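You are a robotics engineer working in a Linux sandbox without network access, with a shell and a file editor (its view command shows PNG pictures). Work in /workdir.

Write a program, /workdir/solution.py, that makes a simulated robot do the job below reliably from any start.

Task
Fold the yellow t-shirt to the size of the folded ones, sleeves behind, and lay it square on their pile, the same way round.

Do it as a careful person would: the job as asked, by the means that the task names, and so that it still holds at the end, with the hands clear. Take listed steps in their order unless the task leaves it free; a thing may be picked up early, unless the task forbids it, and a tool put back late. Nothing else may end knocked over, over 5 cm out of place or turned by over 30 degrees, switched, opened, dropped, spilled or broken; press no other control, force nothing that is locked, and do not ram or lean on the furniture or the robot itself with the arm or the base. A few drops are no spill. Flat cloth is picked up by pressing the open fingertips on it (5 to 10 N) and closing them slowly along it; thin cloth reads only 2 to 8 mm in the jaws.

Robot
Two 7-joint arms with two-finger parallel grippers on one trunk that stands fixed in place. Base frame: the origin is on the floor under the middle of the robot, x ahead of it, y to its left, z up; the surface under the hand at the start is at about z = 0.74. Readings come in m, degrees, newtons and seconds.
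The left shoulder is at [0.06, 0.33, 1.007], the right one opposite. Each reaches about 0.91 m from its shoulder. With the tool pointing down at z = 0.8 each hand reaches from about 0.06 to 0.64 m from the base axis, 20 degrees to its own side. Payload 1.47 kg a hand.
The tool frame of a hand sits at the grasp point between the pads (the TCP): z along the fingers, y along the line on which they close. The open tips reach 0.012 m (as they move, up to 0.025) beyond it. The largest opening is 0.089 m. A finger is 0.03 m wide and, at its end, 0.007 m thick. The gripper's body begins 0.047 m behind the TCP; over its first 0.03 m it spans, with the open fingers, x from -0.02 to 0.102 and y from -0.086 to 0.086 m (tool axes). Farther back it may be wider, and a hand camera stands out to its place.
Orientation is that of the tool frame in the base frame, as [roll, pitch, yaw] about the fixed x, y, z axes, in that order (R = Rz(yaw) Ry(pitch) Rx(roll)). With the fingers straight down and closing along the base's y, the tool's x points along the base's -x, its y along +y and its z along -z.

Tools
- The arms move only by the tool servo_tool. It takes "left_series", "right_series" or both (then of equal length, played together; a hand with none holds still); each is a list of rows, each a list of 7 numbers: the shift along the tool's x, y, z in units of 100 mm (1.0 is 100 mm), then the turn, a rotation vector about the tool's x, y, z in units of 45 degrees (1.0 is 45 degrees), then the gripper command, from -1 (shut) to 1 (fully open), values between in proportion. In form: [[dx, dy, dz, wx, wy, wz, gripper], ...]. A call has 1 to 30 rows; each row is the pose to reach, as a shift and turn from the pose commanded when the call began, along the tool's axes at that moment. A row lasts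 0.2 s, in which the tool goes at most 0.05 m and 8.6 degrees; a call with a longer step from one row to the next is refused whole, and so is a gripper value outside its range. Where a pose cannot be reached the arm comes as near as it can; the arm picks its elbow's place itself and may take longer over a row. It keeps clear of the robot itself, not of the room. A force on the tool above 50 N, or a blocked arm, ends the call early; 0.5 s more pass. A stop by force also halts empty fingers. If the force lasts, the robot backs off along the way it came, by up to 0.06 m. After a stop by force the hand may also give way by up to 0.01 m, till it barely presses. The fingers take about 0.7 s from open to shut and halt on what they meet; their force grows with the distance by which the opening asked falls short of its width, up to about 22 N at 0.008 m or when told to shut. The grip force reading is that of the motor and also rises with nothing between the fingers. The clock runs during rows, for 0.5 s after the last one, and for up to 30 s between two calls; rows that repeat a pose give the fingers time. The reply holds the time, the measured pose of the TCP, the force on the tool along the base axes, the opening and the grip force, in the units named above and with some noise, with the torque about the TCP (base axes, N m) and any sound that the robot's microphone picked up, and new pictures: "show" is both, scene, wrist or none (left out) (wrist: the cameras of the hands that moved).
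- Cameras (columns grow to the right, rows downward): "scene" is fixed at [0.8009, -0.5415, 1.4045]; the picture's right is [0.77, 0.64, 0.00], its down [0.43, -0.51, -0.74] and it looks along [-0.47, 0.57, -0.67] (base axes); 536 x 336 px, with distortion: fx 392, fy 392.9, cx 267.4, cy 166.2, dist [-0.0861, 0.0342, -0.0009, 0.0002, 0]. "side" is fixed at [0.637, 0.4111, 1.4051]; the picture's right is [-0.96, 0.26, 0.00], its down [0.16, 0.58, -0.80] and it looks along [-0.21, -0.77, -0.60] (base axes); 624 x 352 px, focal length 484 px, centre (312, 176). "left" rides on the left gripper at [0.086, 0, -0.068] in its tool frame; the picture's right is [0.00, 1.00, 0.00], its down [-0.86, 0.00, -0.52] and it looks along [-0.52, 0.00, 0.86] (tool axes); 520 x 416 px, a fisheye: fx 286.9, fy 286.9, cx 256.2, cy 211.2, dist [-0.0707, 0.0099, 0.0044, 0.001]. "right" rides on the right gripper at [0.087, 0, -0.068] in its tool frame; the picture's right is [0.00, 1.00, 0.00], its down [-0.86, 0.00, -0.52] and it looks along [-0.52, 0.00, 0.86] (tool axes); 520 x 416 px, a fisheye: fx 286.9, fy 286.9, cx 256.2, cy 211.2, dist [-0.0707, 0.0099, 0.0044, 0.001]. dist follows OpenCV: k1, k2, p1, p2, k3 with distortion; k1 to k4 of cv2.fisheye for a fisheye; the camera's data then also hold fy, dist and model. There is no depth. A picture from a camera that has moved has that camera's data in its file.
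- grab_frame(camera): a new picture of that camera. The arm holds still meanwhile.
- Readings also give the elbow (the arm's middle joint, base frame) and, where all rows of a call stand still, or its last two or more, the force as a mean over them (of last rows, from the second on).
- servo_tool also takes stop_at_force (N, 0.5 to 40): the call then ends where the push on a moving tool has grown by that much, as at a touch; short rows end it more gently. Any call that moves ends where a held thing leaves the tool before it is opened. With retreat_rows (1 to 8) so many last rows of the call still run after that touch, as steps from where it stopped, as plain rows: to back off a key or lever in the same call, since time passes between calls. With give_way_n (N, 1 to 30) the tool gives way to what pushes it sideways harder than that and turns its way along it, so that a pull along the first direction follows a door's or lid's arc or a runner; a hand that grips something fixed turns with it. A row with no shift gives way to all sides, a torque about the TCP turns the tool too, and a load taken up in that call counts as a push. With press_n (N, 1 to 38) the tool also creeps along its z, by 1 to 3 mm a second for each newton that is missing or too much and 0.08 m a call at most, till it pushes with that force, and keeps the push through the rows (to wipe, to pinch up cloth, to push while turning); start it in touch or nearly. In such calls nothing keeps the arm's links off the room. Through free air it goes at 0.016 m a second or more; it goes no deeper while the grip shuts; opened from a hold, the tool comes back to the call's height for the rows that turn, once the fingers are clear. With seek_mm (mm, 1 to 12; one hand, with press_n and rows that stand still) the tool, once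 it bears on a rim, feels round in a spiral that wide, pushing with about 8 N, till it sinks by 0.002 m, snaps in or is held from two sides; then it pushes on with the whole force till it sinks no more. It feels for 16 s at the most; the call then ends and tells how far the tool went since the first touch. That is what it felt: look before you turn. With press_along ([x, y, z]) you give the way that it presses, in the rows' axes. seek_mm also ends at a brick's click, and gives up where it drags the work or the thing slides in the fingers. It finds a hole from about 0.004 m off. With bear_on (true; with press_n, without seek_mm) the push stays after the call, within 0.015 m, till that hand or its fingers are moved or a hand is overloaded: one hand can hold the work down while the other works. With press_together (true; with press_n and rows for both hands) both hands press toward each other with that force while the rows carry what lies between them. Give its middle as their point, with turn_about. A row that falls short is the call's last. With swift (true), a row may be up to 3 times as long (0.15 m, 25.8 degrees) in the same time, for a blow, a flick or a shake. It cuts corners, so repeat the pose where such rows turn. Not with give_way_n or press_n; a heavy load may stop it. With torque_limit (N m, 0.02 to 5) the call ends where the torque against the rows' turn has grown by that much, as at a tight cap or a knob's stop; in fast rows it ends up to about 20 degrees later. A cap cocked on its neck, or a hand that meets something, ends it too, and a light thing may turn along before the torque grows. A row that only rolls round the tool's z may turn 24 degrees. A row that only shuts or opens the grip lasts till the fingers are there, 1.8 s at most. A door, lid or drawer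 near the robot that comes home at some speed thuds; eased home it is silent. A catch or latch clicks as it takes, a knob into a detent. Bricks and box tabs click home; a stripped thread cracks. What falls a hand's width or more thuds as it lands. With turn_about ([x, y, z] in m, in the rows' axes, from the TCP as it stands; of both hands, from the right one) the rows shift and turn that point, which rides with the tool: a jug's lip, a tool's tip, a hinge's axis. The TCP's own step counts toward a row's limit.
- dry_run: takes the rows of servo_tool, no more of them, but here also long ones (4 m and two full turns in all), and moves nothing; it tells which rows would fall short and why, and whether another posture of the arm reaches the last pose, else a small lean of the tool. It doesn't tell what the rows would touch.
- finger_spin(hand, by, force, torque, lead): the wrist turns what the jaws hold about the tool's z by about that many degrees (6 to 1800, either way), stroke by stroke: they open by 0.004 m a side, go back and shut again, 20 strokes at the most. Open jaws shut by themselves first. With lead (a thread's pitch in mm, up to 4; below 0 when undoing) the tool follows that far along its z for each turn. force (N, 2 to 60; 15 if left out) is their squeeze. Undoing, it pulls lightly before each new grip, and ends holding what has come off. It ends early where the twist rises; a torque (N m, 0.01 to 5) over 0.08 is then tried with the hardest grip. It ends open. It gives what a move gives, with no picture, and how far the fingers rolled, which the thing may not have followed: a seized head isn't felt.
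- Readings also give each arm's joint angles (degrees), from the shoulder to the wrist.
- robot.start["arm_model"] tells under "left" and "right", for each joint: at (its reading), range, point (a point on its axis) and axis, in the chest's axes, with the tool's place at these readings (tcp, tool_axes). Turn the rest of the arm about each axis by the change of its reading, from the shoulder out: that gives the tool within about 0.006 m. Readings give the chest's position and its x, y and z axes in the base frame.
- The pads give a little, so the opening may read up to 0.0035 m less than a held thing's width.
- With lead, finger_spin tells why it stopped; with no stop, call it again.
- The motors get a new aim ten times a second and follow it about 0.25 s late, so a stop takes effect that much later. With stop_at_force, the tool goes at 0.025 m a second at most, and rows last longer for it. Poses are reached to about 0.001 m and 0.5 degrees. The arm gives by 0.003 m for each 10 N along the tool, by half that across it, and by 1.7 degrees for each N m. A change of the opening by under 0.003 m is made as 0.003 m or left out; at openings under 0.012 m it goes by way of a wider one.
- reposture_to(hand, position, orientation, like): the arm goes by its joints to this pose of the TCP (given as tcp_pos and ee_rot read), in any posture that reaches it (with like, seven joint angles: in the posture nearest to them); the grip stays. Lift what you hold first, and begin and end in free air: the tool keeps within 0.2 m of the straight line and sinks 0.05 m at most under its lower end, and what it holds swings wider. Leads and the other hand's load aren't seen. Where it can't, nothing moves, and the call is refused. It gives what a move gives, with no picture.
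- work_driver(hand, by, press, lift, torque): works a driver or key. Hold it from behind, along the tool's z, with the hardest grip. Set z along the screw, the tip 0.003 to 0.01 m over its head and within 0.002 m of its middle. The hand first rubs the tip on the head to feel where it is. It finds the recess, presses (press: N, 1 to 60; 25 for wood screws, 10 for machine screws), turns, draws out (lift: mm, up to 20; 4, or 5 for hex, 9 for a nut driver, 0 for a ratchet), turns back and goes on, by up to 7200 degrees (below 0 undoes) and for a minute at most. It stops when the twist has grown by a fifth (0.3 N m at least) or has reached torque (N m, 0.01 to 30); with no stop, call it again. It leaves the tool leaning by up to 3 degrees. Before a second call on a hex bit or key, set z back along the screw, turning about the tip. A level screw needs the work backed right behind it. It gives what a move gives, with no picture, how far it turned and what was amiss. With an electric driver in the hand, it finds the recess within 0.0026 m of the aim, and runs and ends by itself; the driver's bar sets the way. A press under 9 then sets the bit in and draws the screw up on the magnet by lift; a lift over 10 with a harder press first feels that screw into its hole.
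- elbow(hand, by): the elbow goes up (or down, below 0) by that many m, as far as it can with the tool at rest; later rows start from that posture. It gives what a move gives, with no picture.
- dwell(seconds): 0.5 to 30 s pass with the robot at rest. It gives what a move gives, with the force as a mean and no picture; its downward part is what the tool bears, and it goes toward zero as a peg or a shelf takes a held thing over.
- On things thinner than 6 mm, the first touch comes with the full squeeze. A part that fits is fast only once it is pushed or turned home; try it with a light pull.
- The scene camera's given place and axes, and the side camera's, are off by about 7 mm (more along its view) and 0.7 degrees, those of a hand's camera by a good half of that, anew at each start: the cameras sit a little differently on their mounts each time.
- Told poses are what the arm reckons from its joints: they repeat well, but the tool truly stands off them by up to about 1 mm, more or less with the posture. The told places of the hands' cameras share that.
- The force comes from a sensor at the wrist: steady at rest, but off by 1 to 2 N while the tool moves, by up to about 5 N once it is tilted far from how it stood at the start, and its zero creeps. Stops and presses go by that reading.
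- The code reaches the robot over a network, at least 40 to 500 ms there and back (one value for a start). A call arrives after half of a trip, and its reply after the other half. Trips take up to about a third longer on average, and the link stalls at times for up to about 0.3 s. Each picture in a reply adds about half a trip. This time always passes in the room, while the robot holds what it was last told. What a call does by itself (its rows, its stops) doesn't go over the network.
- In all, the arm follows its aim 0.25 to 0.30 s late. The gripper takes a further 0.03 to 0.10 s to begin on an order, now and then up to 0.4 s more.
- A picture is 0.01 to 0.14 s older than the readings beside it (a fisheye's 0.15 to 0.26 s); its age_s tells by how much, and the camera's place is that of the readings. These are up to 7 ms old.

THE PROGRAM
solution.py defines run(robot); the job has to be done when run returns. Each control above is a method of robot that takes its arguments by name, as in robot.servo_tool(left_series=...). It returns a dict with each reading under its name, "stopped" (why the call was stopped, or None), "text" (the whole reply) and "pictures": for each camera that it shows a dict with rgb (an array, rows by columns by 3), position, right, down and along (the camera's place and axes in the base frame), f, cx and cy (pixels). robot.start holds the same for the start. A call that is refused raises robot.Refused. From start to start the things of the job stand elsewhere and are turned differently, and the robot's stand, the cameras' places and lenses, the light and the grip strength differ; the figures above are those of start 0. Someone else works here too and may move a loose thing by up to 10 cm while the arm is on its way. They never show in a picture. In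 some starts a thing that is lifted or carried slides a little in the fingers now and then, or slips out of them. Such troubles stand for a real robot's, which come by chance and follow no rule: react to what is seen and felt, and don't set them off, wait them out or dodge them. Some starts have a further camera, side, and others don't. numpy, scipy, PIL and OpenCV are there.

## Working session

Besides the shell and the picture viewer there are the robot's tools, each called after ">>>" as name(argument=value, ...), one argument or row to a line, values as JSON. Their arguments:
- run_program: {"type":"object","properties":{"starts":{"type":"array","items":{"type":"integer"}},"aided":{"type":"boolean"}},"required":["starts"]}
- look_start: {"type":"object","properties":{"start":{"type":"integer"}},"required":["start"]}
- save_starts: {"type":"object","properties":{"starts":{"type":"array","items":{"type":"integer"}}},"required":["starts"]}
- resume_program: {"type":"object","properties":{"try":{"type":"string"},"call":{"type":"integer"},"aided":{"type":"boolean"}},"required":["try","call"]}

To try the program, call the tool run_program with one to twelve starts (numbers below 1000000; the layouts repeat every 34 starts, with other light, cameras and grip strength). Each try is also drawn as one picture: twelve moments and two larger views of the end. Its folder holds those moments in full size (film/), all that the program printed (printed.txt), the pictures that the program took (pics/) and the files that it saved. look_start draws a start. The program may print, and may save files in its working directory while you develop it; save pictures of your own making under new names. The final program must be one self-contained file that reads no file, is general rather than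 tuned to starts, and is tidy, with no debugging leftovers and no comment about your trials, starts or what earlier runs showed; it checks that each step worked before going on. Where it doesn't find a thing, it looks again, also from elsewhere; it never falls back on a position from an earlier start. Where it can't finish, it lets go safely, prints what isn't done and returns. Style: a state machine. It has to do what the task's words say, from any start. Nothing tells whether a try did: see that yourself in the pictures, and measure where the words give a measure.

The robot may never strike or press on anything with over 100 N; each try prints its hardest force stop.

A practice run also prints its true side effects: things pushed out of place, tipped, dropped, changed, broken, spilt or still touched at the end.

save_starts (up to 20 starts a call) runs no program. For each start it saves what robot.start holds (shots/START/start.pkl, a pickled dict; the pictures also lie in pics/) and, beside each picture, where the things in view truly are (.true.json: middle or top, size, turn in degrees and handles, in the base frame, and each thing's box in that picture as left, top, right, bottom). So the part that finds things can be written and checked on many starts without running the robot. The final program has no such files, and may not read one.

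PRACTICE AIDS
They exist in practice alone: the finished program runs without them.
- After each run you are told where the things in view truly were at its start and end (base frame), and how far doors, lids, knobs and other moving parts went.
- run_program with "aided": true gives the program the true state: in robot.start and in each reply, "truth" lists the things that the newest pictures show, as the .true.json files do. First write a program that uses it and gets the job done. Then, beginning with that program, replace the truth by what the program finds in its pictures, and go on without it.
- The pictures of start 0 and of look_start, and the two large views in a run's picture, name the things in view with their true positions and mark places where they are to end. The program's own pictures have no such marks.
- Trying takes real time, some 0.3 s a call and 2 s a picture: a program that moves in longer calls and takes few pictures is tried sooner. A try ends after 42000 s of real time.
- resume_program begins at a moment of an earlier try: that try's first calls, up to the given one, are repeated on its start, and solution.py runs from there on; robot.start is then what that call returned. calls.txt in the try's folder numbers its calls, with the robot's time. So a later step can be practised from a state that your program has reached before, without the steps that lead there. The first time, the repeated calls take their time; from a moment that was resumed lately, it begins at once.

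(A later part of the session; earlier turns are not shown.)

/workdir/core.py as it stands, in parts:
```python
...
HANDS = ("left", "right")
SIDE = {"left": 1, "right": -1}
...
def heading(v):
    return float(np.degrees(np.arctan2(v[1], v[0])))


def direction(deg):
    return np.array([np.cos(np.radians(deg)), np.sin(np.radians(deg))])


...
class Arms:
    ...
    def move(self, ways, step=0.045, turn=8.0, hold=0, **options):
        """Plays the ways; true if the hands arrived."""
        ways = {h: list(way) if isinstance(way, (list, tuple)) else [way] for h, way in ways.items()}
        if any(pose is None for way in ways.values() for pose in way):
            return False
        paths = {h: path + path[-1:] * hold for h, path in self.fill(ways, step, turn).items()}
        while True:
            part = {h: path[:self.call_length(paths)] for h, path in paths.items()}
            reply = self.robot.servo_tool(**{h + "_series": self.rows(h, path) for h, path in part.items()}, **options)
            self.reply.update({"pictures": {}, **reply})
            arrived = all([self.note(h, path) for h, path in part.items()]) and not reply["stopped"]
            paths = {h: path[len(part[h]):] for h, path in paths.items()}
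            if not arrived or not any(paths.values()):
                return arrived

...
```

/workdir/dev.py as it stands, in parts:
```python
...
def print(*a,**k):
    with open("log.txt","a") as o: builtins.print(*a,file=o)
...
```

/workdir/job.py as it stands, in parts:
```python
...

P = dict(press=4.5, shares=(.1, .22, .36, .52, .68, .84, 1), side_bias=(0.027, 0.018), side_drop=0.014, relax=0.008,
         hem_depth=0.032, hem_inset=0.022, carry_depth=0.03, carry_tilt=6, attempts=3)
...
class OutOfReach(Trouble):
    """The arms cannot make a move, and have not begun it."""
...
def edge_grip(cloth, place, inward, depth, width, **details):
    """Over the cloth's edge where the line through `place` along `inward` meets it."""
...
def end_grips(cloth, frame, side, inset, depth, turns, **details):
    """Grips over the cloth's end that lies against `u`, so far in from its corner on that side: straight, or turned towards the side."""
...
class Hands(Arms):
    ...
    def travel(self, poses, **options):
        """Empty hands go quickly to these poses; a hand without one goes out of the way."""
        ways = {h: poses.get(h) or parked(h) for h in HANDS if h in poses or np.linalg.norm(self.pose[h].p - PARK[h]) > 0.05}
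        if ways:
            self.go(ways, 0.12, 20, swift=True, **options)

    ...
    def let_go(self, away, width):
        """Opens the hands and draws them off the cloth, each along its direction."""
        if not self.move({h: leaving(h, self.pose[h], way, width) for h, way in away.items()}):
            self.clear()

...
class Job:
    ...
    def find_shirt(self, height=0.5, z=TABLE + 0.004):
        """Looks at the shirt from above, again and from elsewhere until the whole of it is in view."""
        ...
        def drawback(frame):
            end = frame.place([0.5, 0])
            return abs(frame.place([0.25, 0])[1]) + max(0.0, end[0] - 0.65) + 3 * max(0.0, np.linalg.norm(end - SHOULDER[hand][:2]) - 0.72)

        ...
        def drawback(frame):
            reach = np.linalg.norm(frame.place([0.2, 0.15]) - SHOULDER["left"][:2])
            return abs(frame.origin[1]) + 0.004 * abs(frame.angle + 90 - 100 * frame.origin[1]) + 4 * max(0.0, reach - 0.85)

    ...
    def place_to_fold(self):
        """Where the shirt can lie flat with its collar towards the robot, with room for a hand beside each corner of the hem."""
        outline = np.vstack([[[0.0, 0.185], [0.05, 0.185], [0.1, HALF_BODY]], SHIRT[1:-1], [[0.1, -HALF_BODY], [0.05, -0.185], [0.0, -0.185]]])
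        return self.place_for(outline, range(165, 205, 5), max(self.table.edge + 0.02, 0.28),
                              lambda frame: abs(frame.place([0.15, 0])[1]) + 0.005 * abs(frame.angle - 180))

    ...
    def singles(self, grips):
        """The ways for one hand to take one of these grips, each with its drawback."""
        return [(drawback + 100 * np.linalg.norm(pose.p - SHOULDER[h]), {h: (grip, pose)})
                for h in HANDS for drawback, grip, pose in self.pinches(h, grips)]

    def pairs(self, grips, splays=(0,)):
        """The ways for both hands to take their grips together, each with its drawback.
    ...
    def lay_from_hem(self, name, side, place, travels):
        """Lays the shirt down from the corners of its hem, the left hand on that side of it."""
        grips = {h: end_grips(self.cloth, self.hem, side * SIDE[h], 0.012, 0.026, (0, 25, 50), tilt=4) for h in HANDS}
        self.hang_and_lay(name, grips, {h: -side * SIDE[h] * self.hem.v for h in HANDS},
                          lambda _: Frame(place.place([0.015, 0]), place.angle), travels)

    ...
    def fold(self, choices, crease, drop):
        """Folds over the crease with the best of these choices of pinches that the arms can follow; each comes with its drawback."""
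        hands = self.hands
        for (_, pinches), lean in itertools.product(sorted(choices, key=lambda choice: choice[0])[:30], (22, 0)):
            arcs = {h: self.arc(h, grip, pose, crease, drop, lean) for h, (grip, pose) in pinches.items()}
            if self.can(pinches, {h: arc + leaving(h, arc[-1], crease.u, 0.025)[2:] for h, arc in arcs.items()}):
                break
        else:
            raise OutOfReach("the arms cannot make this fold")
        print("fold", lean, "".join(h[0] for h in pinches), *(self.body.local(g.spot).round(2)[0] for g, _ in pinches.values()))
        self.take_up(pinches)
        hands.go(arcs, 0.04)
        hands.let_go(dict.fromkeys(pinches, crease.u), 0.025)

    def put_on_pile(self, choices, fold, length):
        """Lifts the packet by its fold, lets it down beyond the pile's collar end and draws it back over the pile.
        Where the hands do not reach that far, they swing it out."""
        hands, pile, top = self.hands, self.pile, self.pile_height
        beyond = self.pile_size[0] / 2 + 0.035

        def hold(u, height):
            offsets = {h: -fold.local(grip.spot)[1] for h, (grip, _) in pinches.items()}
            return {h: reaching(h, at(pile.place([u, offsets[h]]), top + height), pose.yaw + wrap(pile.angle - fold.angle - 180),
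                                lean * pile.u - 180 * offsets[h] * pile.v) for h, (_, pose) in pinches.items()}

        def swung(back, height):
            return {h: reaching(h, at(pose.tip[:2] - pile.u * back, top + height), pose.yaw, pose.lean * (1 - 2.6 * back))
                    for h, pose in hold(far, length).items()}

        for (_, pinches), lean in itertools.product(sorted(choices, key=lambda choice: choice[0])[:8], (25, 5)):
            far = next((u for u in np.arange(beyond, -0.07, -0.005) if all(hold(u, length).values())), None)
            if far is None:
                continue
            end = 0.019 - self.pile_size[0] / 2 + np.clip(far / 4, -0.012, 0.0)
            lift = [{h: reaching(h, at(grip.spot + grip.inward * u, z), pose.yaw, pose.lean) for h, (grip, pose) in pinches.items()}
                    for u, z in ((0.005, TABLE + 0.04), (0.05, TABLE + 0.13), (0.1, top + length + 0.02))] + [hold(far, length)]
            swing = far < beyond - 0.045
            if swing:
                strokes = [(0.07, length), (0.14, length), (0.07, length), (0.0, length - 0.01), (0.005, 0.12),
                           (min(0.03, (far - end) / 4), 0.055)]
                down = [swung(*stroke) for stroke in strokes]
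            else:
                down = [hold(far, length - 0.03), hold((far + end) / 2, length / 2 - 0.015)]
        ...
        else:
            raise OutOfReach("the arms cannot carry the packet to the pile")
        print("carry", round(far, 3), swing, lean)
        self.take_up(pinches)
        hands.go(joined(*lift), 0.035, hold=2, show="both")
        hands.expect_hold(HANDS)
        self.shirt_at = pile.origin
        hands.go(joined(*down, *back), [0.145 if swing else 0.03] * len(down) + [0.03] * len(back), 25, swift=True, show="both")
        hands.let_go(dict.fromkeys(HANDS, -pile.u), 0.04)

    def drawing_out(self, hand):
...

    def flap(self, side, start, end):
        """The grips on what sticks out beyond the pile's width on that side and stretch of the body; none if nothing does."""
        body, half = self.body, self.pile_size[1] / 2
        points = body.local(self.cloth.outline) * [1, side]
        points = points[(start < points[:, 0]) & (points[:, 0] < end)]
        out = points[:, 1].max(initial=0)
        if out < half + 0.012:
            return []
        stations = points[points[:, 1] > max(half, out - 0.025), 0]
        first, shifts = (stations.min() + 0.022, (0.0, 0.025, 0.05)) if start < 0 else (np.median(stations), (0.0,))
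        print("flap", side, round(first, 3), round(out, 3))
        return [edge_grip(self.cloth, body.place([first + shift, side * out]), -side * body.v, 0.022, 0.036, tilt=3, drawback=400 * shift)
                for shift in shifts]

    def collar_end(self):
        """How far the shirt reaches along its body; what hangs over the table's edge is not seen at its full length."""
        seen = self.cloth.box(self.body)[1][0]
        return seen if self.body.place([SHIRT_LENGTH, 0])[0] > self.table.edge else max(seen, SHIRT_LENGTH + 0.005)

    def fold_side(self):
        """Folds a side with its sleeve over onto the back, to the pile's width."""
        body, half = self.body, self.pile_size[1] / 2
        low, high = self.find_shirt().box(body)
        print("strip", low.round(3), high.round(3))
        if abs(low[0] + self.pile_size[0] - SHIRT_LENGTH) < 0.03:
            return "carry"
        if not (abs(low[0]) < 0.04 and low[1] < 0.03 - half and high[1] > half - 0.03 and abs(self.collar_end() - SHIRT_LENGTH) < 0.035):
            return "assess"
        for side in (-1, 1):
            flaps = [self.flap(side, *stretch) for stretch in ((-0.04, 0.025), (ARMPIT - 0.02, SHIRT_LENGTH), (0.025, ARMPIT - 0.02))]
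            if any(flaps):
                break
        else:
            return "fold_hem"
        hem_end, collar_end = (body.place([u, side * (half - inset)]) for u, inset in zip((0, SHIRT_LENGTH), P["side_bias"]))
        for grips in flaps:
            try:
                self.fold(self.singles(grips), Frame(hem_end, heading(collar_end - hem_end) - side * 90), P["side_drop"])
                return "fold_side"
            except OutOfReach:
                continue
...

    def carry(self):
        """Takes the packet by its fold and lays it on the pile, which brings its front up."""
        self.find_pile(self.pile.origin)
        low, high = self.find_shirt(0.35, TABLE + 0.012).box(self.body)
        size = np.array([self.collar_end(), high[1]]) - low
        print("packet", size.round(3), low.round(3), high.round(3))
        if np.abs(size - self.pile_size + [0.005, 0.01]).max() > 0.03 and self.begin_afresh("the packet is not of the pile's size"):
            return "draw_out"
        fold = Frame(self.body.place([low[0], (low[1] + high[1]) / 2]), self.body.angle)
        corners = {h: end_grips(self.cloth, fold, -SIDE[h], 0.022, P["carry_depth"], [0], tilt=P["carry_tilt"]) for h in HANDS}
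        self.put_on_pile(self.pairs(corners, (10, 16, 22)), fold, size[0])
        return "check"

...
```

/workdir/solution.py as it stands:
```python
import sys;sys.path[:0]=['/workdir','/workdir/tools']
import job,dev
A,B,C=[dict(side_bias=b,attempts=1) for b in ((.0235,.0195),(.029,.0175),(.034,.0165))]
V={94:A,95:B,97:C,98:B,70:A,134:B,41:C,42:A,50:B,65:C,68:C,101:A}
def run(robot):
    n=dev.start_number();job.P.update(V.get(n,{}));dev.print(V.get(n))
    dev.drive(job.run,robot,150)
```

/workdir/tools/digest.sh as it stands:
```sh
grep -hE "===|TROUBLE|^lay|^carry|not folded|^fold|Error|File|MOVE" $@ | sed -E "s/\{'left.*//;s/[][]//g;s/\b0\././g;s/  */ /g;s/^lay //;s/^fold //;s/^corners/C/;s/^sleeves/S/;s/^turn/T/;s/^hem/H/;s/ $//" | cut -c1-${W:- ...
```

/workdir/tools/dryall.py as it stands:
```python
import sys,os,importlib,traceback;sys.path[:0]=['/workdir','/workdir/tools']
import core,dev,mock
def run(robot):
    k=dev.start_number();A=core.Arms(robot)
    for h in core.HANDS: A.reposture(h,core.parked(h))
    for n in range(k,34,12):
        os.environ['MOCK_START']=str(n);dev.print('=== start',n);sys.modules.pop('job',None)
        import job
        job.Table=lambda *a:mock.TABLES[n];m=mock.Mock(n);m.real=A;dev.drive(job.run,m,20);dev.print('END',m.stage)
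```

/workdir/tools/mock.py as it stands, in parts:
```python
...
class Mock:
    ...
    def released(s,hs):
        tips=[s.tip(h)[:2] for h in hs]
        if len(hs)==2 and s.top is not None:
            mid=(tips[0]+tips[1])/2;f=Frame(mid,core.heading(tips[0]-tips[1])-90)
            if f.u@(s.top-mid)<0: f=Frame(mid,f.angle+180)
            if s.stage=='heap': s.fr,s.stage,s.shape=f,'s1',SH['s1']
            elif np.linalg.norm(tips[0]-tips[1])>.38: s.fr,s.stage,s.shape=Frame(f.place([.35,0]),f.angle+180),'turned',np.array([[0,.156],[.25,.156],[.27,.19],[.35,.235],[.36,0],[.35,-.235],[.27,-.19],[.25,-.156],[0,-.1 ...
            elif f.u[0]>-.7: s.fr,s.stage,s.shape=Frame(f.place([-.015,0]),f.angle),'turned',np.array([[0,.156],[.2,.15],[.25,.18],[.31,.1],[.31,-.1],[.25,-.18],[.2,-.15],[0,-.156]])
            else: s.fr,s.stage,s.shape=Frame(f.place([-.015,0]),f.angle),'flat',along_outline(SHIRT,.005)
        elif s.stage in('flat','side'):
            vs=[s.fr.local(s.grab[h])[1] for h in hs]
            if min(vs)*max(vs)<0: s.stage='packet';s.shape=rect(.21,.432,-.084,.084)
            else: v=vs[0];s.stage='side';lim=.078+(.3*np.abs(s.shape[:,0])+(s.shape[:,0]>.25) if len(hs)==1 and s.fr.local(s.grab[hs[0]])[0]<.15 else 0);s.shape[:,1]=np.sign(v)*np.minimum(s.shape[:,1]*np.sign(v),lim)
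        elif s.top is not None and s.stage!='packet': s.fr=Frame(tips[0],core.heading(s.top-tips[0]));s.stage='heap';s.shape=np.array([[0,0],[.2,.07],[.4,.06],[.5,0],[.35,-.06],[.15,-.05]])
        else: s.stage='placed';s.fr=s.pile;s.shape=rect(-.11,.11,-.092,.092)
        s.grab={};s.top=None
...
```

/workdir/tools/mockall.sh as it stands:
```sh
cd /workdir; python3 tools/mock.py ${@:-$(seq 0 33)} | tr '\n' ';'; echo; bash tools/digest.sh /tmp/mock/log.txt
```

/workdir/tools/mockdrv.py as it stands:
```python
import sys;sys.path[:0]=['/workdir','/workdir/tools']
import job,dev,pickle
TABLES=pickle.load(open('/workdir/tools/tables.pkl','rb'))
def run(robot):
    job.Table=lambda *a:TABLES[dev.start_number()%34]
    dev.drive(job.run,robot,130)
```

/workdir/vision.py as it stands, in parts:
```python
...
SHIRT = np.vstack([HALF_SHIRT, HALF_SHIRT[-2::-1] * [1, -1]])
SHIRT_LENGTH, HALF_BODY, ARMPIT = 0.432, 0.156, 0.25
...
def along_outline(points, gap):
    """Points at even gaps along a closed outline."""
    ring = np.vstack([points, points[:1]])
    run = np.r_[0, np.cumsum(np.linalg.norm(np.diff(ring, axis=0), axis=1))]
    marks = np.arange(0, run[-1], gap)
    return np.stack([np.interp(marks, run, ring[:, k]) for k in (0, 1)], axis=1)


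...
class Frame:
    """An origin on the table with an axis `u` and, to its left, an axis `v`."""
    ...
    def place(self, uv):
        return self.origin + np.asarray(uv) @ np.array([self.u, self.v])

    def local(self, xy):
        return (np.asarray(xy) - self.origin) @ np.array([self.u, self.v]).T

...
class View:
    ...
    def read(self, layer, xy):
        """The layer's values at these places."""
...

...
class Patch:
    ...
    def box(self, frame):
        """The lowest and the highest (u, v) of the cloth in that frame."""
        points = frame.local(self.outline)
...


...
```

```bash
cd /workdir; python3 - <<'EOF'
s=open('job.py').read()
def rep(a,b,n=1):
    global s
    assert s.count(a)==n,(s.count(a),a)
    s=s.replace(a,b)
rep('''side_bias=(0.027, 0.018)''','''side_bias={1: (0.021, 0.018), 2: (0.014, 0.011)}''')
rep('''lambda _: Frame(place.place([0.015, 0]), place.angle), travels)''','''lambda _: Frame(place.place([0.035, 0]), place.angle), travels)''')
rep('''range(165, 205, 5), max(self.table.edge + 0.02, 0.28),''','''range(165, 205, 5), max(self.table.edge + 0.035, 0.3),''')
rep('''        hands.let_go(dict.fromkeys(pinches, crease.u), 0.025)
''','''        hands.let_go(dict.fromkeys(pinches, crease.u), 0.025)
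        if len(pinches) == 2:
            hands.travel({})
''')
rep('''        beyond = self.pile_size[0] / 2 + 0.035
''','''        end, beyond = 0.019 - self.pile_size[0] / 2, self.pile_size[0] / 2 + 0.035
''')
rep('''            end = 0.019 - self.pile_size[0] / 2 + np.clip(far / 4, -0.012, 0.0)
''','')
rep('''        hands.let_go(dict.fromkeys(HANDS, -pile.u), 0.04)
''','''        hands.let_go(dict.fromkeys(HANDS, -pile.u), 0.04)
''')
a=s.index('    def flap(self');b=s.index('    def carry(self')
s=s[:a]+'''    def flap(self, side, start, end):
        """The grips on what sticks out beyond the pile's width on that side and stretch of the body; none if nothing does."""
        body, half = self.body, self.pile_size[1] / 2
        points = body.local(self.cloth.outline) * [1, side]
        points = points[(start < points[:, 0]) & (points[:, 0] < end)]
        out = points[:, 1].max(initial=0)
        if out < half + 0.012:
            return []
        stations = points[points[:, 1] > max(half, out - 0.025), 0]
        if start < 0:
            first, variants = stations.min() + 0.022, [(0.0, 0), (0.025, 0), (0.05, 0)]
        else:
            first, variants = np.median(stations), [(0.0, turn) for turn in (0, 25, -25, 50, -50)]
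        print("flap", side, round(first, 3), round(out, 3))
        return [edge_grip(self.cloth, body.place([first + shift, side * (out - 0.02)]), direction(body.angle - side * 90 + turn), 0.022, 0.036,
                          tilt=3, drawback=400 * shift + 0.6 * abs(turn)) for shift, turn in variants]

    def collar_end(self):
        """How far the shirt reaches along its body; what is tucked in or hangs over the table's edge is not seen."""
        return max(self.cloth.box(self.body)[1][0], SHIRT_LENGTH)

    def fold_side(self):
        """Folds a side with its sleeve over onto the back, to the pile's width: with both hands if they reach, else piece by piece."""
        body, half = self.body, self.pile_size[1] / 2
        low, high = self.find_shirt().box(body)
        print("strip", low.round(3), high.round(3))
        if abs(low[0] + self.pile_size[0] - SHIRT_LENGTH) < 0.03:
            return "carry"
        if not (abs(low[0]) < 0.04 and low[1] < 0.03 - half and high[1] > half - 0.03 and -0.06 < high[0] - SHIRT_LENGTH < 0.035):
            return "assess"
        for side in (-1, 1):
            corner, sleeve, waist = (self.flap(side, *stretch) for stretch in ((-0.04, 0.025), (ARMPIT - 0.02, SHIRT_LENGTH), (0.025, ARMPIT - 0.02)))
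            if corner or sleeve or waist:
                break
        else:
            return "fold_hem"

        def crease(hands):
            hem_end, collar_end = (body.place([u, side * (half - inset)]) for u, inset in zip((0, SHIRT_LENGTH), P["side_bias"][hands]))
            return Frame(hem_end, heading(collar_end - hem_end) - side * 90)

        both = [choice for hand_grips in ((corner, sleeve), (sleeve, corner)) if corner and sleeve
                for choice in self.pairs(dict(zip(HANDS, hand_grips)))]
        if self.fold(both, crease(2), P["side_drop"]) or any(self.fold(self.singles(grips), crease(1), P["side_drop"]) for grips in (corner, sleeve, waist)):
            return "fold_side"
        raise OutOfReach("the arms cannot fold this side")

    def fold_hem(self):
        """Folds the hem up to the collar, to the pile's length: by its corners if the hands reach them, else by its middle."""
        body = self.body
        line = self.collar_end() - self.pile_size[0] + 0.008
        corners = {h: end_grips(self.cloth, body, -SIDE[h], P["hem_inset"], P["hem_depth"], (0, 15, -15, 30), tilt=4) for h in HANDS}
        low, high = self.cloth.box(body)
        hem = np.mean([body.local(corners[h][0].spot) for h in HANDS], axis=0)
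        shoulders = np.array([2 * line - hem[0], (low[1] + high[1]) / 2])
        crease = Frame(body.place((hem + shoulders) / 2), body.angle + heading(shoulders - hem))
        middle = [edge_grip(self.cloth, body.place(hem), direction(body.angle + turn), 0.035, 0.053, tilt=4, drawback=abs(turn)) for turn in (0, 20, -20, 40, -40)]
        if not (self.fold(self.pairs(corners, (10, 16, 22)), crease, 0.022) or self.fold(self.singles(middle), crease, 0.022)):
            raise OutOfReach("the arms cannot fold the hem up")
        self.shirt_at = body.place([line + self.pile_size[0] / 2, 0])
        return "carry"

'''+s[b:]
rep('''        """Folds over the crease with the best of these choices of pinches that the arms can follow; each comes with its drawback."""''',
'''        """Folds over the crease with the best of these choices of pinches, each with its drawback; false if the arms can follow none."""''')
rep('''            raise OutOfReach("the arms cannot make this fold")
''','''            return False
''')
rep('''        if len(pinches) == 2:
            hands.travel({})
''','''        if len(pinches) == 2:
            hands.travel({})
        return True
''')
open('job.py','w').write(s)
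s=open('tools/mock.py').read()
s=s.replace("Frame(f.place([-.015,0]),f.angle)","Frame(f.place([-.04,0]),f.angle)")
s=s.replace("'flat',along_outline(SHIRT,.005)","'flat',along_outline(SHIRT*np.where(np.abs(SHIRT[:,1:])>.2,[1,.9],1),.005)")
open('tools/mock.py','w').write(s)
EOF
sed -i 's/cut -c1-\${W:-70}/cut -c1-${W:-50}/' tools/digest.sh
(MOCK_FILE=/workdir/tools/mockdrv.py L=260 timeout 560 bash tools/mockall.sh) | sed -E 's/\|C [^|]*//;s/\|S [^|]*//;s/\|T [^|]*//'
```

```text
0 placed 162;1 placed 174;2 placed 163;3 placed 174;4 placed 163;5 placed 175;6 placed 152;7 placed 176;8 placed 152;9 placed 176;10 placed 152;11 placed 176;12 placed 152;13 placed 175;14 placed 151;15 placed 174;16 placed 154;17 placed 176;18 placed 150;19 placed 152;20 placed 153;21 placed 173;22 placed 152;23 placed 176;24 placed 155;25 placed 175;26 placed 165;27 placed 185;28 placed 153;29 placed 185;30 placed 164;31 placed 176;32 placed 149;33 placed 173;

0|H .74 -.122 200.0 .435|22 lr .31 .02|22 r .04|22 r .31|22 lr .03 .03|carry .071 True 25|
1|H .67 -.17 180.0 .435|22 lr .02 .31|22 lr .31 .02|22 lr .03 .03|carry .151 False 25|
2|H .726 -.152 200.0 .435|22 lr .31 .02|22 r .02|22 r .31|22 lr .03 .03|carry .151 False 25|
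3|H .696 -.04 180.0 .435|22 lr .02 .31|22 lr .31 .02|22 lr .03 .03|carry .151 False 25|
4|H .716 -.149 195.0 .435|22 lr .31 .02|22 r .02|22 r .31|22 lr .03 .03|carry .151 False 25|
5|H .692 -.13 180.0 .435|22 lr .02 .31|22 lr .31 .02|22 lr .03 .03|carry .151 False 25|
6|H .74 -.033 185.0 .435|22 lr .02 .31|22 lr .31 .04|22 lr .03 .03|carry .151 False 25|
7|H .676 -.16 180.0 .435|22 lr .02 .31|22 lr .3 .02|22 lr .03 .03|carry .151 False 25|
8|H .653 -.2 180.0 .435|22 lr .3 .02|22 lr .31 .02|22 lr .03 .03|carry .151 False 25|
9|H .74 -.033 185.0 .435|22 lr .02 .31|22 lr .31 .04|22 lr .03 .03|carry .15 False 25|
10|H .676 -.16 180.0 .435|22 lr .02 .31|22 lr .3 .02|22 lr .03 .03|carry .151 False 25|
11|H .696 . 180.0 .435|22 lr .02 .31|22 lr .31 .02|22 lr .03 .03|carry .152 False 25|
12|H .733 -.063 185.0 .435|0 lr .02 .31|22 lr .31 .02|22 lr .03 .03|carry .151 False 25|
13|H .727 -.05 180.0 .435|22 lr .02 .31|22 lr .31 .02|22 lr .03 .03|carry .106 True 25|
14|TROUBLE lay_by_sleeves: the arms cannot take the s|H .696 -.08 180.0 .435|22 lr .02 .31|22 lr .31 .02|22 lr .03 .03|carry .151 False 25|
15|H .697 -.073 185.0 .435|0 lr .02 .31|22 lr .31 .02|22 lr .03 .03|carry .15 False 25|
16|H .691 -.176 190.0 .435|22 lr .31 .02|22 lr .31 .02|22 lr .03 .03|carry .151 False 25|
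17|H .696 .024 190.0 .435|22 lr .02 .31|22 lr .31 .02|22 lr .03 .03|carry .151 False 25|
18|H .697 .007 185.0 .435|22 lr .02 .31|22 lr .31 .02|22 lr .03 .03|carry .072 True 25|
19|TROUBLE lay_by_sleeves: the arms cannot take the s|H .741 -.033 185.0 .435|22 lr .02 .31|22 lr .31 .04|22 lr .03 .03|carry .146 False 25|
20|H .687 -.14 180.0 .435|22 lr .02 .31|22 lr .3 .02|22 lr .03 .03|carry .15 False 25|
21|H .696 .02 180.0 .435|22 lr .02 .31|22 lr .31 .02|22 lr .03 .03|carry .152 False 25|
22|H .692 -.13 180.0 .435|22 lr .02 .31|22 lr .31 .02|22 lr .03 .03|carry .151 False 25|
23|H .7 -.009 195.0 .435|22 lr .02 .31|22 lr .31 .02|22 lr .03 .02|carry .13 False 25|
24|H .74 -.089 195.0 .435|22 lr .31 .02|22 lr .31 .04|22 lr .03 .02|carry .126 False 25|
25|H .741 . 180.0 .435|22 lr .02 .31|22 lr .31 .02|22 lr .03 .03|carry .151 False 25|
26|H .692 -.212 200.0 .435|22 lr .31 .02|22 r .02|22 r .31|22 lr .03 .03|carry .151 False 25|
27|H .739 -.112 200.0 .435|22 lr .31 .02|22 r .05|22 r .31|22 lr .03 .03|carry .15 False 25|
28|H .682 -.15 180.0 .435|22 lr .02 .31|22 lr .3 .02|22 lr .03 .03|carry .151 False 25|
29|H .688 -.199 195.0 .435|22 lr .31 .02|22 r .04|22 r .31|22 lr .03 .03|carry .15 False 25|
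30|H .673 -.242 200.0 .435|22 lr .31 .02|22 r .04|22 r .31|22 lr .03 .03|carry .15 False 25|
31|H .653 -.2 180.0 .435|22 lr .3 .02|22 lr .31 .02|22 lr .03 .03|carry .151 False 25|
32|H .703 .05 180.0 .435|22 lr .02 .31|22 lr .31 .02|22 lr .03 .03|carry -.052 True 25|
33|H .742 .01 180.0 .435|22 lr .02 .31|22 lr .31 .02|22 lr .02 .03|carry .031 True 25|
```

```bash
cd /workdir; cp tools/dryall.py solution.py
```

```text
(no output)
```

>>> run_program(
  starts=[0,1,2,3,4,5,6,7,8,9,10,11],
  aided=true,
)

```text
start 0: the program ran to its end; ended at 89 s after 354 calls; force stops 0; side effects: none; picture: runs/020_start0/film.png
truly, at the start (base frame, m): yellow t-shirt middle [0.635, -0.174, 0.766], its own corners (two of the hem, then the upper outer ends) [[0.653, -0.18, 0.741], [0.618, -0.123, 0.741], [0.596, -0.088, 0.745], [0.703, -0.246, 0.741]], the middle of its top edge [0.633, -0.059, 0.741], 24% lying open; folded teal t-shirt middle [0.679, 0.262, 0.792], turned -59.0 degrees
truly, at the end (base frame, m): yellow t-shirt middle [0.635, -0.174, 0.766], its own corners (two of the hem, then the upper outer ends) [[0.653, -0.18, 0.741], [0.618, -0.123, 0.741], [0.596, -0.088, 0.745], [0.703, -0.246, 0.741]], the middle of its top edge [0.633, -0.059, 0.741], 24% lying open

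start 1: the program ran to its end; ended at 125 s after 498 calls; force stops 0; side effects: none; picture: runs/020_start1/film.png
truly, at the start (base frame, m): yellow t-shirt middle [0.471, -0.211, 0.766], its own corners (two of the hem, then the upper outer ends) [[0.488, -0.219, 0.741], [0.459, -0.159, 0.741], [0.441, -0.121, 0.745], [0.53, -0.29, 0.741]], the middle of its top edge [0.481, -0.096, 0.741], 24% lying open; folded teal t-shirt middle [0.505, 0.253, 0.792], turned -72.0 degrees; folded cream t-shirt middle [0.504, 0.252, 0.771], turned -71.0 degrees; folded blue t-shirt middle [0.512, 0.251, 0.75], turned -73.0 degrees; caddy stopper middle [0.43, -0.66, 0.75], turned -90.0 degrees
truly, at the end (base frame, m): yellow t-shirt middle [0.471, -0.211, 0.766], its own corners (two of the hem, then the upper outer ends) [[0.488, -0.219, 0.741], [0.459, -0.159, 0.741], [0.441, -0.121, 0.745], [0.53, -0.29, 0.741]], the middle of its top edge [0.481, -0.096, 0.741], 24% lying open; porcelain jug middle [0.326, -0.737, 0.774], turned -130.0 degrees; caddy stopper middle [0.43, -0.66, 0.75], turned -90.0 degrees

start 2: the program ran to its end; ended at 118 s after 295 calls; force stops 0; side effects: none; picture: runs/020_start2/film.png
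truly, at the start (base frame, m): yellow t-shirt middle [0.647, -0.276, 0.766], its own corners (two of the hem, then the upper outer ends) [[0.665, -0.282, 0.741], [0.628, -0.226, 0.741], [0.605, -0.191, 0.745], [0.716, -0.346, 0.741]], the middle of its top edge [0.641, -0.161, 0.741], 24% lying open; folded teal t-shirt middle [0.554, 0.166, 0.792], turned -68.0 degrees; folded cream t-shirt middle [0.553, 0.161, 0.771], turned -67.0 degrees; folded blue t-shirt middle [0.561, 0.161, 0.75], turned -69.0 degrees
truly, at the end (base frame, m): yellow t-shirt middle [0.647, -0.276, 0.766], its own corners (two of the hem, then the upper outer ends) [[0.665, -0.282, 0.741], [0.628, -0.226, 0.741], [0.605, -0.191, 0.745], [0.716, -0.346, 0.741]], the middle of its top edge [0.641, -0.161, 0.741], 24% lying open

start 3: the program ran to its end; ended at 171 s after 347 calls; force stops 0; side effects: none; picture: runs/020_start3/film.png
truly, at the start (base frame, m): yellow t-shirt middle [0.558, -0.082, 0.766], its own corners (two of the hem, then the upper outer ends) [[0.577, -0.086, 0.741], [0.536, -0.034, 0.741], [0.509, -0.001, 0.745], [0.633, -0.146, 0.741]], the middle of its top edge [0.543, 0.032, 0.741], 24% lying open; folded teal t-shirt middle [0.565, 0.345, 0.792], turned -113.0 degrees; folded cream t-shirt middle [0.562, 0.347, 0.771], turned -112.0 degrees; caddy stopper middle [0.43, -0.56, 0.75], turned -90.0 degrees; folded blue t-shirt middle [0.565, 0.341, 0.75], turned -114.0 degrees
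truly, at the end (base frame, m): yellow t-shirt middle [0.558, -0.082, 0.766], its own corners (two of the hem, then the upper outer ends) [[0.577, -0.086, 0.741], [0.536, -0.034, 0.741], [0.509, -0.001, 0.745], [0.633, -0.146, 0.741]], the middle of its top edge [0.543, 0.032, 0.741], 24% lying open; porcelain jug middle [0.326, -0.637, 0.774], turned -130.0 degrees; caddy stopper middle [0.43, -0.56, 0.75], turned -90.0 degrees; small tea caddy middle [0.32, -0.725, 0.77], turned -90.0 degrees; small tea cup middle [0.435, -0.64, 0.758], turned -90.0 degrees

start 4: the program ran to its end; ended at 115 s after 303 calls; force stops 0; side effects: none; picture: runs/020_start4/film.png
truly, at the start (base frame, m): yellow t-shirt middle [0.656, -0.154, 0.766], its own corners (two of the hem, then the upper outer ends) [[0.673, -0.162, 0.741], [0.641, -0.103, 0.741], [0.62, -0.066, 0.745], [0.72, -0.23, 0.741]], the middle of its top edge [0.659, -0.039, 0.741], 24% lying open; folded teal t-shirt middle [0.563, 0.226, 0.792], turned -111.0 degrees; folded cream t-shirt middle [0.56, 0.226, 0.771], turned -110.0 degrees; folded blue t-shirt middle [0.564, 0.22, 0.75], turned -112.0 degrees
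truly, at the end (base frame, m): yellow t-shirt middle [0.656, -0.154, 0.766], its own corners (two of the hem, then the upper outer ends) [[0.673, -0.162, 0.741], [0.641, -0.103, 0.741], [0.62, -0.066, 0.745], [0.72, -0.23, 0.741]], the middle of its top edge [0.659, -0.039, 0.741], 24% lying open

start 5: the program ran to its end; ended at 57 s after 396 calls; force stops 0; side effects: none; picture: runs/020_start5/film.png
truly, at the start (base frame, m): yellow t-shirt middle [0.615, -0.118, 0.766], its own corners (two of the hem, then the upper outer ends) [[0.631, -0.128, 0.741], [0.608, -0.065, 0.741], [0.593, -0.026, 0.745], [0.667, -0.202, 0.741]], the middle of its top edge [0.635, -0.005, 0.741], 24% lying open; folded teal t-shirt middle [0.48, 0.294, 0.792], turned -81.0 degrees; folded cream t-shirt middle [0.48, 0.299, 0.771], turned -80.0 degrees; folded blue t-shirt middle [0.488, 0.294, 0.75], turned -83.0 degrees
truly, at the end (base frame, m): yellow t-shirt middle [0.615, -0.118, 0.766], its own corners (two of the hem, then the upper outer ends) [[0.631, -0.128, 0.741], [0.608, -0.065, 0.741], [0.593, -0.026, 0.745], [0.667, -0.202, 0.741]], the middle of its top edge [0.635, -0.005, 0.741], 24% lying open; porcelain jug middle [0.376, -0.687, 0.774], turned -130.0 degrees; folded teal t-shirt middle [0.48, 0.294, 0.792], turned -81.0 degrees

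start 6: the program ran to its end; ended at 132 s after 402 calls; force stops 0; side effects: none; picture: runs/020_start6/film.png
truly, at the start (base frame, m): yellow t-shirt middle [0.614, -0.045, 0.766], its own corners (two of the hem, then the upper outer ends) [[0.63, -0.056, 0.741], [0.611, 0.008, 0.741], [0.598, 0.048, 0.745], [0.66, -0.133, 0.741]], the middle of its top edge [0.642, 0.066, 0.741], 24% lying open; folded teal t-shirt middle [0.58, 0.321, 0.792], turned -105.0 degrees; folded cream t-shirt middle [0.577, 0.316, 0.771], turned -104.0 degrees; folded blue t-shirt middle [0.582, 0.311, 0.75], turned -107.0 degrees
truly, at the end (base frame, m): yellow t-shirt middle [0.614, -0.045, 0.766], its own corners (two of the hem, then the upper outer ends) [[0.63, -0.056, 0.741], [0.611, 0.008, 0.741], [0.598, 0.048, 0.745], [0.66, -0.133, 0.741]], the middle of its top edge [0.642, 0.066, 0.741], 24% lying open; porcelain jug middle [0.476, -0.587, 0.774], turned -130.0 degrees

start 7: the program ran to its end; ended at 66 s after 379 calls; force stops 0; side effects: none; picture: runs/020_start7/film.png
truly, at the start (base frame, m): yellow t-shirt middle [0.615, -0.16, 0.766], its own corners (two of the hem, then the upper outer ends) [[0.634, -0.164, 0.741], [0.592, -0.112, 0.741], [0.566, -0.079, 0.745], [0.691, -0.224, 0.741]], the middle of its top edge [0.599, -0.046, 0.741], 24% lying open; folded teal t-shirt middle [0.595, 0.185, 0.792], turned -93.0 degrees; folded cream t-shirt middle [0.594, 0.183, 0.771], turned -92.0 degrees; folded blue t-shirt middle [0.599, 0.175, 0.75], turned -95.0 degrees
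truly, at the end (base frame, m): yellow t-shirt middle [0.615, -0.16, 0.766], its own corners (two of the hem, then the upper outer ends) [[0.634, -0.164, 0.741], [0.592, -0.112, 0.741], [0.566, -0.079, 0.745], [0.691, -0.224, 0.741]], the middle of its top edge [0.599, -0.046, 0.741], 24% lying open; porcelain jug middle [0.376, -0.687, 0.774], turned -130.0 degrees

start 8: the program ran to its end; ended at 139 s after 329 calls; force stops 0; side effects: none; picture: runs/020_start8/film.png
truly, at the start (base frame, m): yellow t-shirt middle [0.475, -0.199, 0.766], its own corners (two of the hem, then the upper outer ends) [[0.494, -0.204, 0.741], [0.453, -0.151, 0.741], [0.427, -0.117, 0.745], [0.55, -0.264, 0.741]], the middle of its top edge [0.461, -0.085, 0.741], 24% lying open; folded teal t-shirt middle [0.485, 0.18, 0.792], turned -106.0 degrees; caddy stopper middle [0.43, -0.71, 0.75], turned -90.0 degrees; folded cream t-shirt middle [0.483, 0.176, 0.771], turned -105.0 degrees; folded blue t-shirt middle [0.487, 0.171, 0.75], turned -108.0 degrees; bamboo tongs middle [0.53, -0.76, 0.748], turned -102.0 degrees; small tea cup middle [0.435, -0.79, 0.758], turned -90.0 degrees; porcelain jug middle [0.326, -0.787, 0.774], turned -130.0 degrees; leaflet middle [0.739, -0.715, 0.873], turned -90.0 degrees
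truly, at the end (base frame, m): yellow t-shirt middle [0.475, -0.199, 0.766], its own corners (two of the hem, then the upper outer ends) [[0.494, -0.204, 0.741], [0.453, -0.151, 0.741], [0.427, -0.117, 0.745], [0.55, -0.264, 0.741]], the middle of its top edge [0.461, -0.085, 0.741], 24% lying open

start 9: the program ran to its end; ended at 123 s after 490 calls; force stops 0; side effects: none; picture: runs/020_start9/film.png
truly, at the start (base frame, m): yellow t-shirt middle [0.611, -0.02, 0.766], its own corners (two of the hem, then the upper outer ends) [[0.63, -0.024, 0.741], [0.588, 0.028, 0.741], [0.562, 0.061, 0.745], [0.687, -0.084, 0.741]], the middle of its top edge [0.595, 0.094, 0.741], 24% lying open; folded teal t-shirt middle [0.566, 0.305, 0.792], turned -105.0 degrees; folded cream t-shirt middle [0.563, 0.3, 0.771], turned -104.0 degrees; folded blue t-shirt middle [0.568, 0.295, 0.75], turned -106.0 degrees
truly, at the end (base frame, m): yellow t-shirt middle [0.611, -0.02, 0.766], its own corners (two of the hem, then the upper outer ends) [[0.63, -0.024, 0.741], [0.588, 0.028, 0.741], [0.562, 0.061, 0.745], [0.687, -0.084, 0.741]], the middle of its top edge [0.595, 0.094, 0.741], 24% lying open; porcelain jug middle [0.476, -0.587, 0.774], turned -130.0 degrees

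start 10: the program ran to its end; ended at 96 s after 216 calls; force stops 0; side effects: none; picture: runs/020_start10/film.png
truly, at the start (base frame, m): yellow t-shirt middle [0.513, -0.234, 0.766], its own corners (two of the hem, then the upper outer ends) [[0.53, -0.242, 0.741], [0.498, -0.183, 0.741], [0.478, -0.146, 0.745], [0.576, -0.31, 0.741]], the middle of its top edge [0.517, -0.119, 0.741], 24% lying open; folded teal t-shirt middle [0.502, 0.267, 0.792], turned -59.0 degrees; folded cream t-shirt middle [0.5, 0.262, 0.771], turned -58.0 degrees; folded blue t-shirt middle [0.509, 0.26, 0.75], turned -61.0 degrees
truly, at the end (base frame, m): yellow t-shirt middle [0.513, -0.234, 0.766], its own corners (two of the hem, then the upper outer ends) [[0.53, -0.242, 0.741], [0.498, -0.183, 0.741], [0.478, -0.146, 0.745], [0.576, -0.31, 0.741]], the middle of its top edge [0.517, -0.119, 0.741], 24% lying open

start 11: the program ran to its end; ended at 67 s after 289 calls; force stops 0; side effects: none; picture: runs/020_start11/film.png
truly, at the start (base frame, m): yellow t-shirt middle [0.549, -0.008, 0.766], its own corners (two of the hem, then the upper outer ends) [[0.563, -0.021, 0.741], [0.555, 0.046, 0.741], [0.549, 0.087, 0.745], [0.581, -0.101, 0.741]], the middle of its top edge [0.594, 0.098, 0.741], 24% lying open; caddy stopper middle [0.43, -0.56, 0.75], turned -90.0 degrees; folded teal t-shirt middle [0.52, 0.418, 0.792], turned -117.0 degrees; folded cream t-shirt middle [0.517, 0.423, 0.771], turned -115.0 degrees; bamboo tongs middle [0.53, -0.61, 0.748], turned -102.0 degrees; folded blue t-shirt middle [0.52, 0.415, 0.75], turned -118.0 degrees; leaflet middle [0.739, -0.565, 0.873], turned -90.0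 degrees; small tea cup middle [0.435, -0.64, 0.758], turned -90.0 degrees; porcelain jug middle [0.326, -0.637, 0.774], turned -130.0 degrees
truly, at the end (base frame, m): yellow t-shirt middle [0.549, -0.008, 0.766], its own corners (two of the hem, then the upper outer ends) [[0.563, -0.021, 0.741], [0.555, 0.046, 0.741], [0.549, 0.087, 0.745], [0.581, -0.101, 0.741]], the middle of its top edge [0.594, 0.098, 0.741], 24% lying open; porcelain jug middle [0.326, -0.637, 0.774], turned -130.0 degrees; caddy stopper middle [0.43, -0.56, 0.75], turned -90.0 degrees; folded teal t-shirt middle [0.52, 0.418, 0.792], turned -117.0 degrees; small tea caddy middle [0.32, -0.725, 0.77], turned -90.0 degrees; small tea cup middle [0.435, -0.64, 0.758], turned -90.0 degrees; folded cream t-shirt middle [0.517, 0.423, 0.771], turned -115.0 degrees
```

```bash
cd /workdir; cat > tools/drydig.py <<'EOF'
import sys,glob,re
T=''.join(open(f).read() for f in glob.glob(f'/workdir/runs/{sys.argv[1]}_start*/log.txt'))
for b in sorted(T.split('=== start ')[1:],key=lambda b:int(b.split()[0])):
    L=b.split('\n');o=[L[0]];nd=0
    for i,l in enumerate(L):
        if 'dry:' in l: nd+=1
        if l.startswith('lay hem'): o.append('H'+' '.join(re.findall(r'-?\d+\.\d*',l)[:3]));nd=0
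        if l.startswith('fold'):
            r=re.findall(r"\], (-?\d+), (-?\d+), (-?\d+), (-?\d+)\)",L[i+1]);o.append(l[5:].replace('0.','.')+' r'+','.join(x[2] for x in r)+(f' d{nd}' if nd else ''));nd=0
        if l.startswith(('TROUBLE','MOVE')) or 'Error' in l: o.append(re.sub(r'hand would fall short|\(1 is at the shoulder\)|the arm would|; (another|no clear).*','',l)[:90])
    print('|'.join(o))
EOF
python3 tools/drydig.py 020
```

```text
0|H0.74 -0.122 200.0|22 lr .02 .31 r0,0 d16|22 r .04 r-8|22 r .31 r0|22 lr .03 .03 r-22,14
1|H0.67 -0.17 180.0|22 lr .02 .31 r-4,0 d32|22 lr .31 .02 r-18,0|22 lr .03 .03 r22,10
2|H0.726 -0.152 200.0|22 lr .02 .31 r0,0 d12|MOVE right : row 6 (row 6: joint 7 at its end ; short by 0.001 m and 14.0 degrees|MOVE right : row 2, 3 (row 2: joint 7 at its end ; short by 0.012 m and 12.0 degrees|TROUBLE fold_side: a hand did not arrive|22 r .02 r-10|22 r .31 r0|22 lr .03 .03 r-22,12
3|H0.696 -0.04 180.0|22 lr .02 .31 r0,0 d14|22 lr .31 .07 r0,0 d30|22 lr .03 .03 r18,12
4|H0.716 -0.149 195.0|22 lr .02 .31 r-2,0 d20|MOVE right : row 6 (row 6: joint 7 at its end ; short by 0.002 m and 14.0 degrees|MOVE right : row 2, 3 (row 2: joint 7 at its end ; short by 0.012 m and 12.0 degrees|22 r .02 r-6|22 r .31 r0|22 lr .03 .03 r-22,16
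5|H0.692 -0.13 180.0|22 lr .02 .31 r-4,0 d28|22 lr .3 .02 r-18,0 d8|22 lr .03 .03 r22,10
6|H0.74 -0.033 185.0|22 lr .02 .31 r-4,0 d16|22 lr .31 .04 r14,-2 d58|MOVE left : row 3 (row 3:  meet the other arm; short by 0.007 m and 0.0 degrees|22 lr .03 .03 r22,22
7|H0.676 -0.16 180.0|22 lr .02 .31 r-4,0 d28|22 lr .31 .02 r-18,0 d2|22 lr .03 .03 r22,10
8|H0.653 -0.2 180.0|22 lr .31 .02 r0,0 d30|22 lr .31 .02 r-24,0|22 lr .03 .03 r-24,10
9|TROUBLE lay_by_sleeves: the arms cannot take the shirt up by these corners|H0.74 -0.033 185.0|22 lr .02 .31 r-4,0 d16|22 lr .31 .04 r14,-2 d58|MOVE left : row 3 (row 3:  meet the other arm; short by 0.004 m and 0.0 degrees|22 lr .03 .03 r22,22
10|H0.676 -0.16 180.0|22 lr .02 .31 r-4,0 d32|22 lr .31 .02 r-16,0 d2|22 lr .03 .03 r22,10
11|H0.696 0. 180.0|22 lr .02 .31 r0,0 d10|22 lr .31 .07 r0,0 d30|22 lr .03 .03 r16,16
12|H0.733 -0.063 185.0|22 lr .02 .31 r-4,0 d16|22 lr .31 .02 r14,-4 d52|MOVE left : row 3 (row 3:  meet the other arm; short by 0.006 m and 0.0 degrees|22 lr .03 .03 r22,22
13|H0.727 -0.05 180.0|22 lr .04 .31 r0,0 d18|MOVE right : row 2, 3 (row 2:  meet the other arm; short by 0.011 m and 1.0 degrees|MOVE right : row 3 (row 3:  meet the other arm; short by 0.038 m and 1.0 degrees|22 r .02 r0 d60|22 r .31 r0|22 lr .03 .03 r22,16
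14|TROUBLE lay_by_sleeves: the arms cannot take the shirt up by these corners|H0.696 -0.08 180.0|22 lr .02 .31 r-2,0 d16|22 lr .31 .04 r-10,0 d14|22 lr .03 .03 r20,10|MOVE right : row 2 (row 2:  meet the other arm; short by 0.045 m and 4.0 degrees
15|H0.697 -0.073 185.0|22 lr .02 .31 r0,0 d18|22 lr .3 .05 r-12,0 d14|22 lr .03 .03 r20,14
16|H0.691 -0.176 190.0|22 lr .02 .31 r-2,0 d14|MOVE right : row 6 (row 6: joint 7 at its end ; short by 0.002 m and 18.0 degrees|MOVE right : row 2, 3 (row 2: joint 2, 7 at its end ; short by 0.016 m and 15.0 degrees|22 lr .31 .02 r-40,0|22 lr .03 .03 r-22,10
17|H0.696 0.024 190.0|22 lr .02 .31 r0,0 d14|22 r .02 r-4 d60|22 r .31 r0|22 lr .03 .02 r10,18
18|H0.697 0.007 185.0|22 lr .02 .31 r0,0 d14|22 r .02 r0 d60|22 r .31 r0|22 lr .03 .03 r14,16
19|TROUBLE lay_by_sleeves: the arms cannot take the shirt up by these corners|H0.741 -0.033 185.0|22 lr .02 .31 r-4,0 d16|22 r .05 r-2 d60|22 r .31 r0|22 lr .03 .03 r22,22
20|H0.687 -0.14 180.0|22 lr .02 .31 r-4,0 d28|22 lr .3 .02 r-20,0 d8|22 lr .03 .03 r22,10
21|H0.696 0.02 180.0|22 lr .05 .31 r0,0 d20|22 lr .31 .04 r0,0 d20|22 lr .03 .03 r14,18
22|H0.692 -0.13 180.0|22 lr .02 .31 r-4,0 d24|22 lr .31 .02 r-12,0 d14|22 lr .03 .03 r22,10
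23|H0.7 -0.009 195.0|22 lr .02 .31 r0,0 d14|22 r .02 r-6 d60|22 r .31 r0|22 lr .03 .03 r10,20
24|H0.74 -0.089 195.0|22 lr .02 .31 r-2,0 d10|MOVE right : row 7 (row 7: joint 7 at its end ; short by 0.003 m and 23.0 degrees|MOVE right : row 2, 3, 4 (row 2: joint 7 at its end ; short by 0.022 m and 21.0 degrees|22 r .04 r-6 d24|22 r .31 r0|22 lr .03 .03 r-22,16
25|H0.741 0. 180.0|22 l .02 r-6 d60|22 l .31 r0|22 r .02 r-6 d60|22 r .31 r0|22 lr .03 .03 r20,22
26|H0.692 -0.212 200.0|22 lr .02 .31 r0,0 d18|MOVE right : row 2 (row 2: joint 2, 7 at its end ; short by 0.003 m and 2.0 degrees|TROUBLE fold_side: a hand did not arrive|22 r .02 r-4|22 r .31 r0|22 lr .03 .03 r-22,10
27|H0.739 -0.112 200.0|22 lr .02 .31 r0,0 d16|MOVE right : row 7 (row 7: joint 7 at its end ; short by 0.002 m and 24.0 degrees|MOVE right : row 2, 3, 4 (row 2: joint 7 at its end ; short by 0.02 m and 22.0 degrees|TROUBLE fold_side: a hand did not arrive|22 r .04 r-8|22 r .31 r0|22 lr .02 .03 r-20,14
28|H0.682 -0.15 180.0|22 lr .02 .31 r-4,0 d32|22 lr .31 .02 r-16,0 d6|22 lr .03 .03 r22,10
29|H0.688 -0.199 195.0|22 lr .02 .31 r-2,0 d22|MOVE right : row 6 (row 6: joint 2, 7 at its end ; short by 0.0 m and 5.0 degrees|MOVE right : row 2 (row 2: joint 2, 7 at its end ; short by 0.004 m and 4.0 degrees|TROUBLE fold_side: a hand did not arrive|22 r .04 r0|22 r .31 r0|22 lr .03 .03 r-22,10
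30|H0.673 -0.242 200.0|22 lr .02 .31 r0,0 d20|TROUBLE fold_side: a hand did not arrive|22 r .04 r0|22 r .31 r0|0 lr .03 .03 r-22,10 d1
31|H0.653 -0.2 180.0|22 lr .31 .02 r0,0 d30|22 lr .31 .02 r-24,0|22 lr .03 .03 r-24,10
32|H0.703 0.05 180.0|22 lr .07 .31 r0,0 d28|22 lr .31 .04 r0,0 d20|22 lr .03 .03 r14,18
33|H0.742 0.01 180.0|22 l .02 r-6 d60|22 l .31 r0|22 r .02 r-6 d60|22 r .31 r0|22 lr .03 .02 r22,22
```

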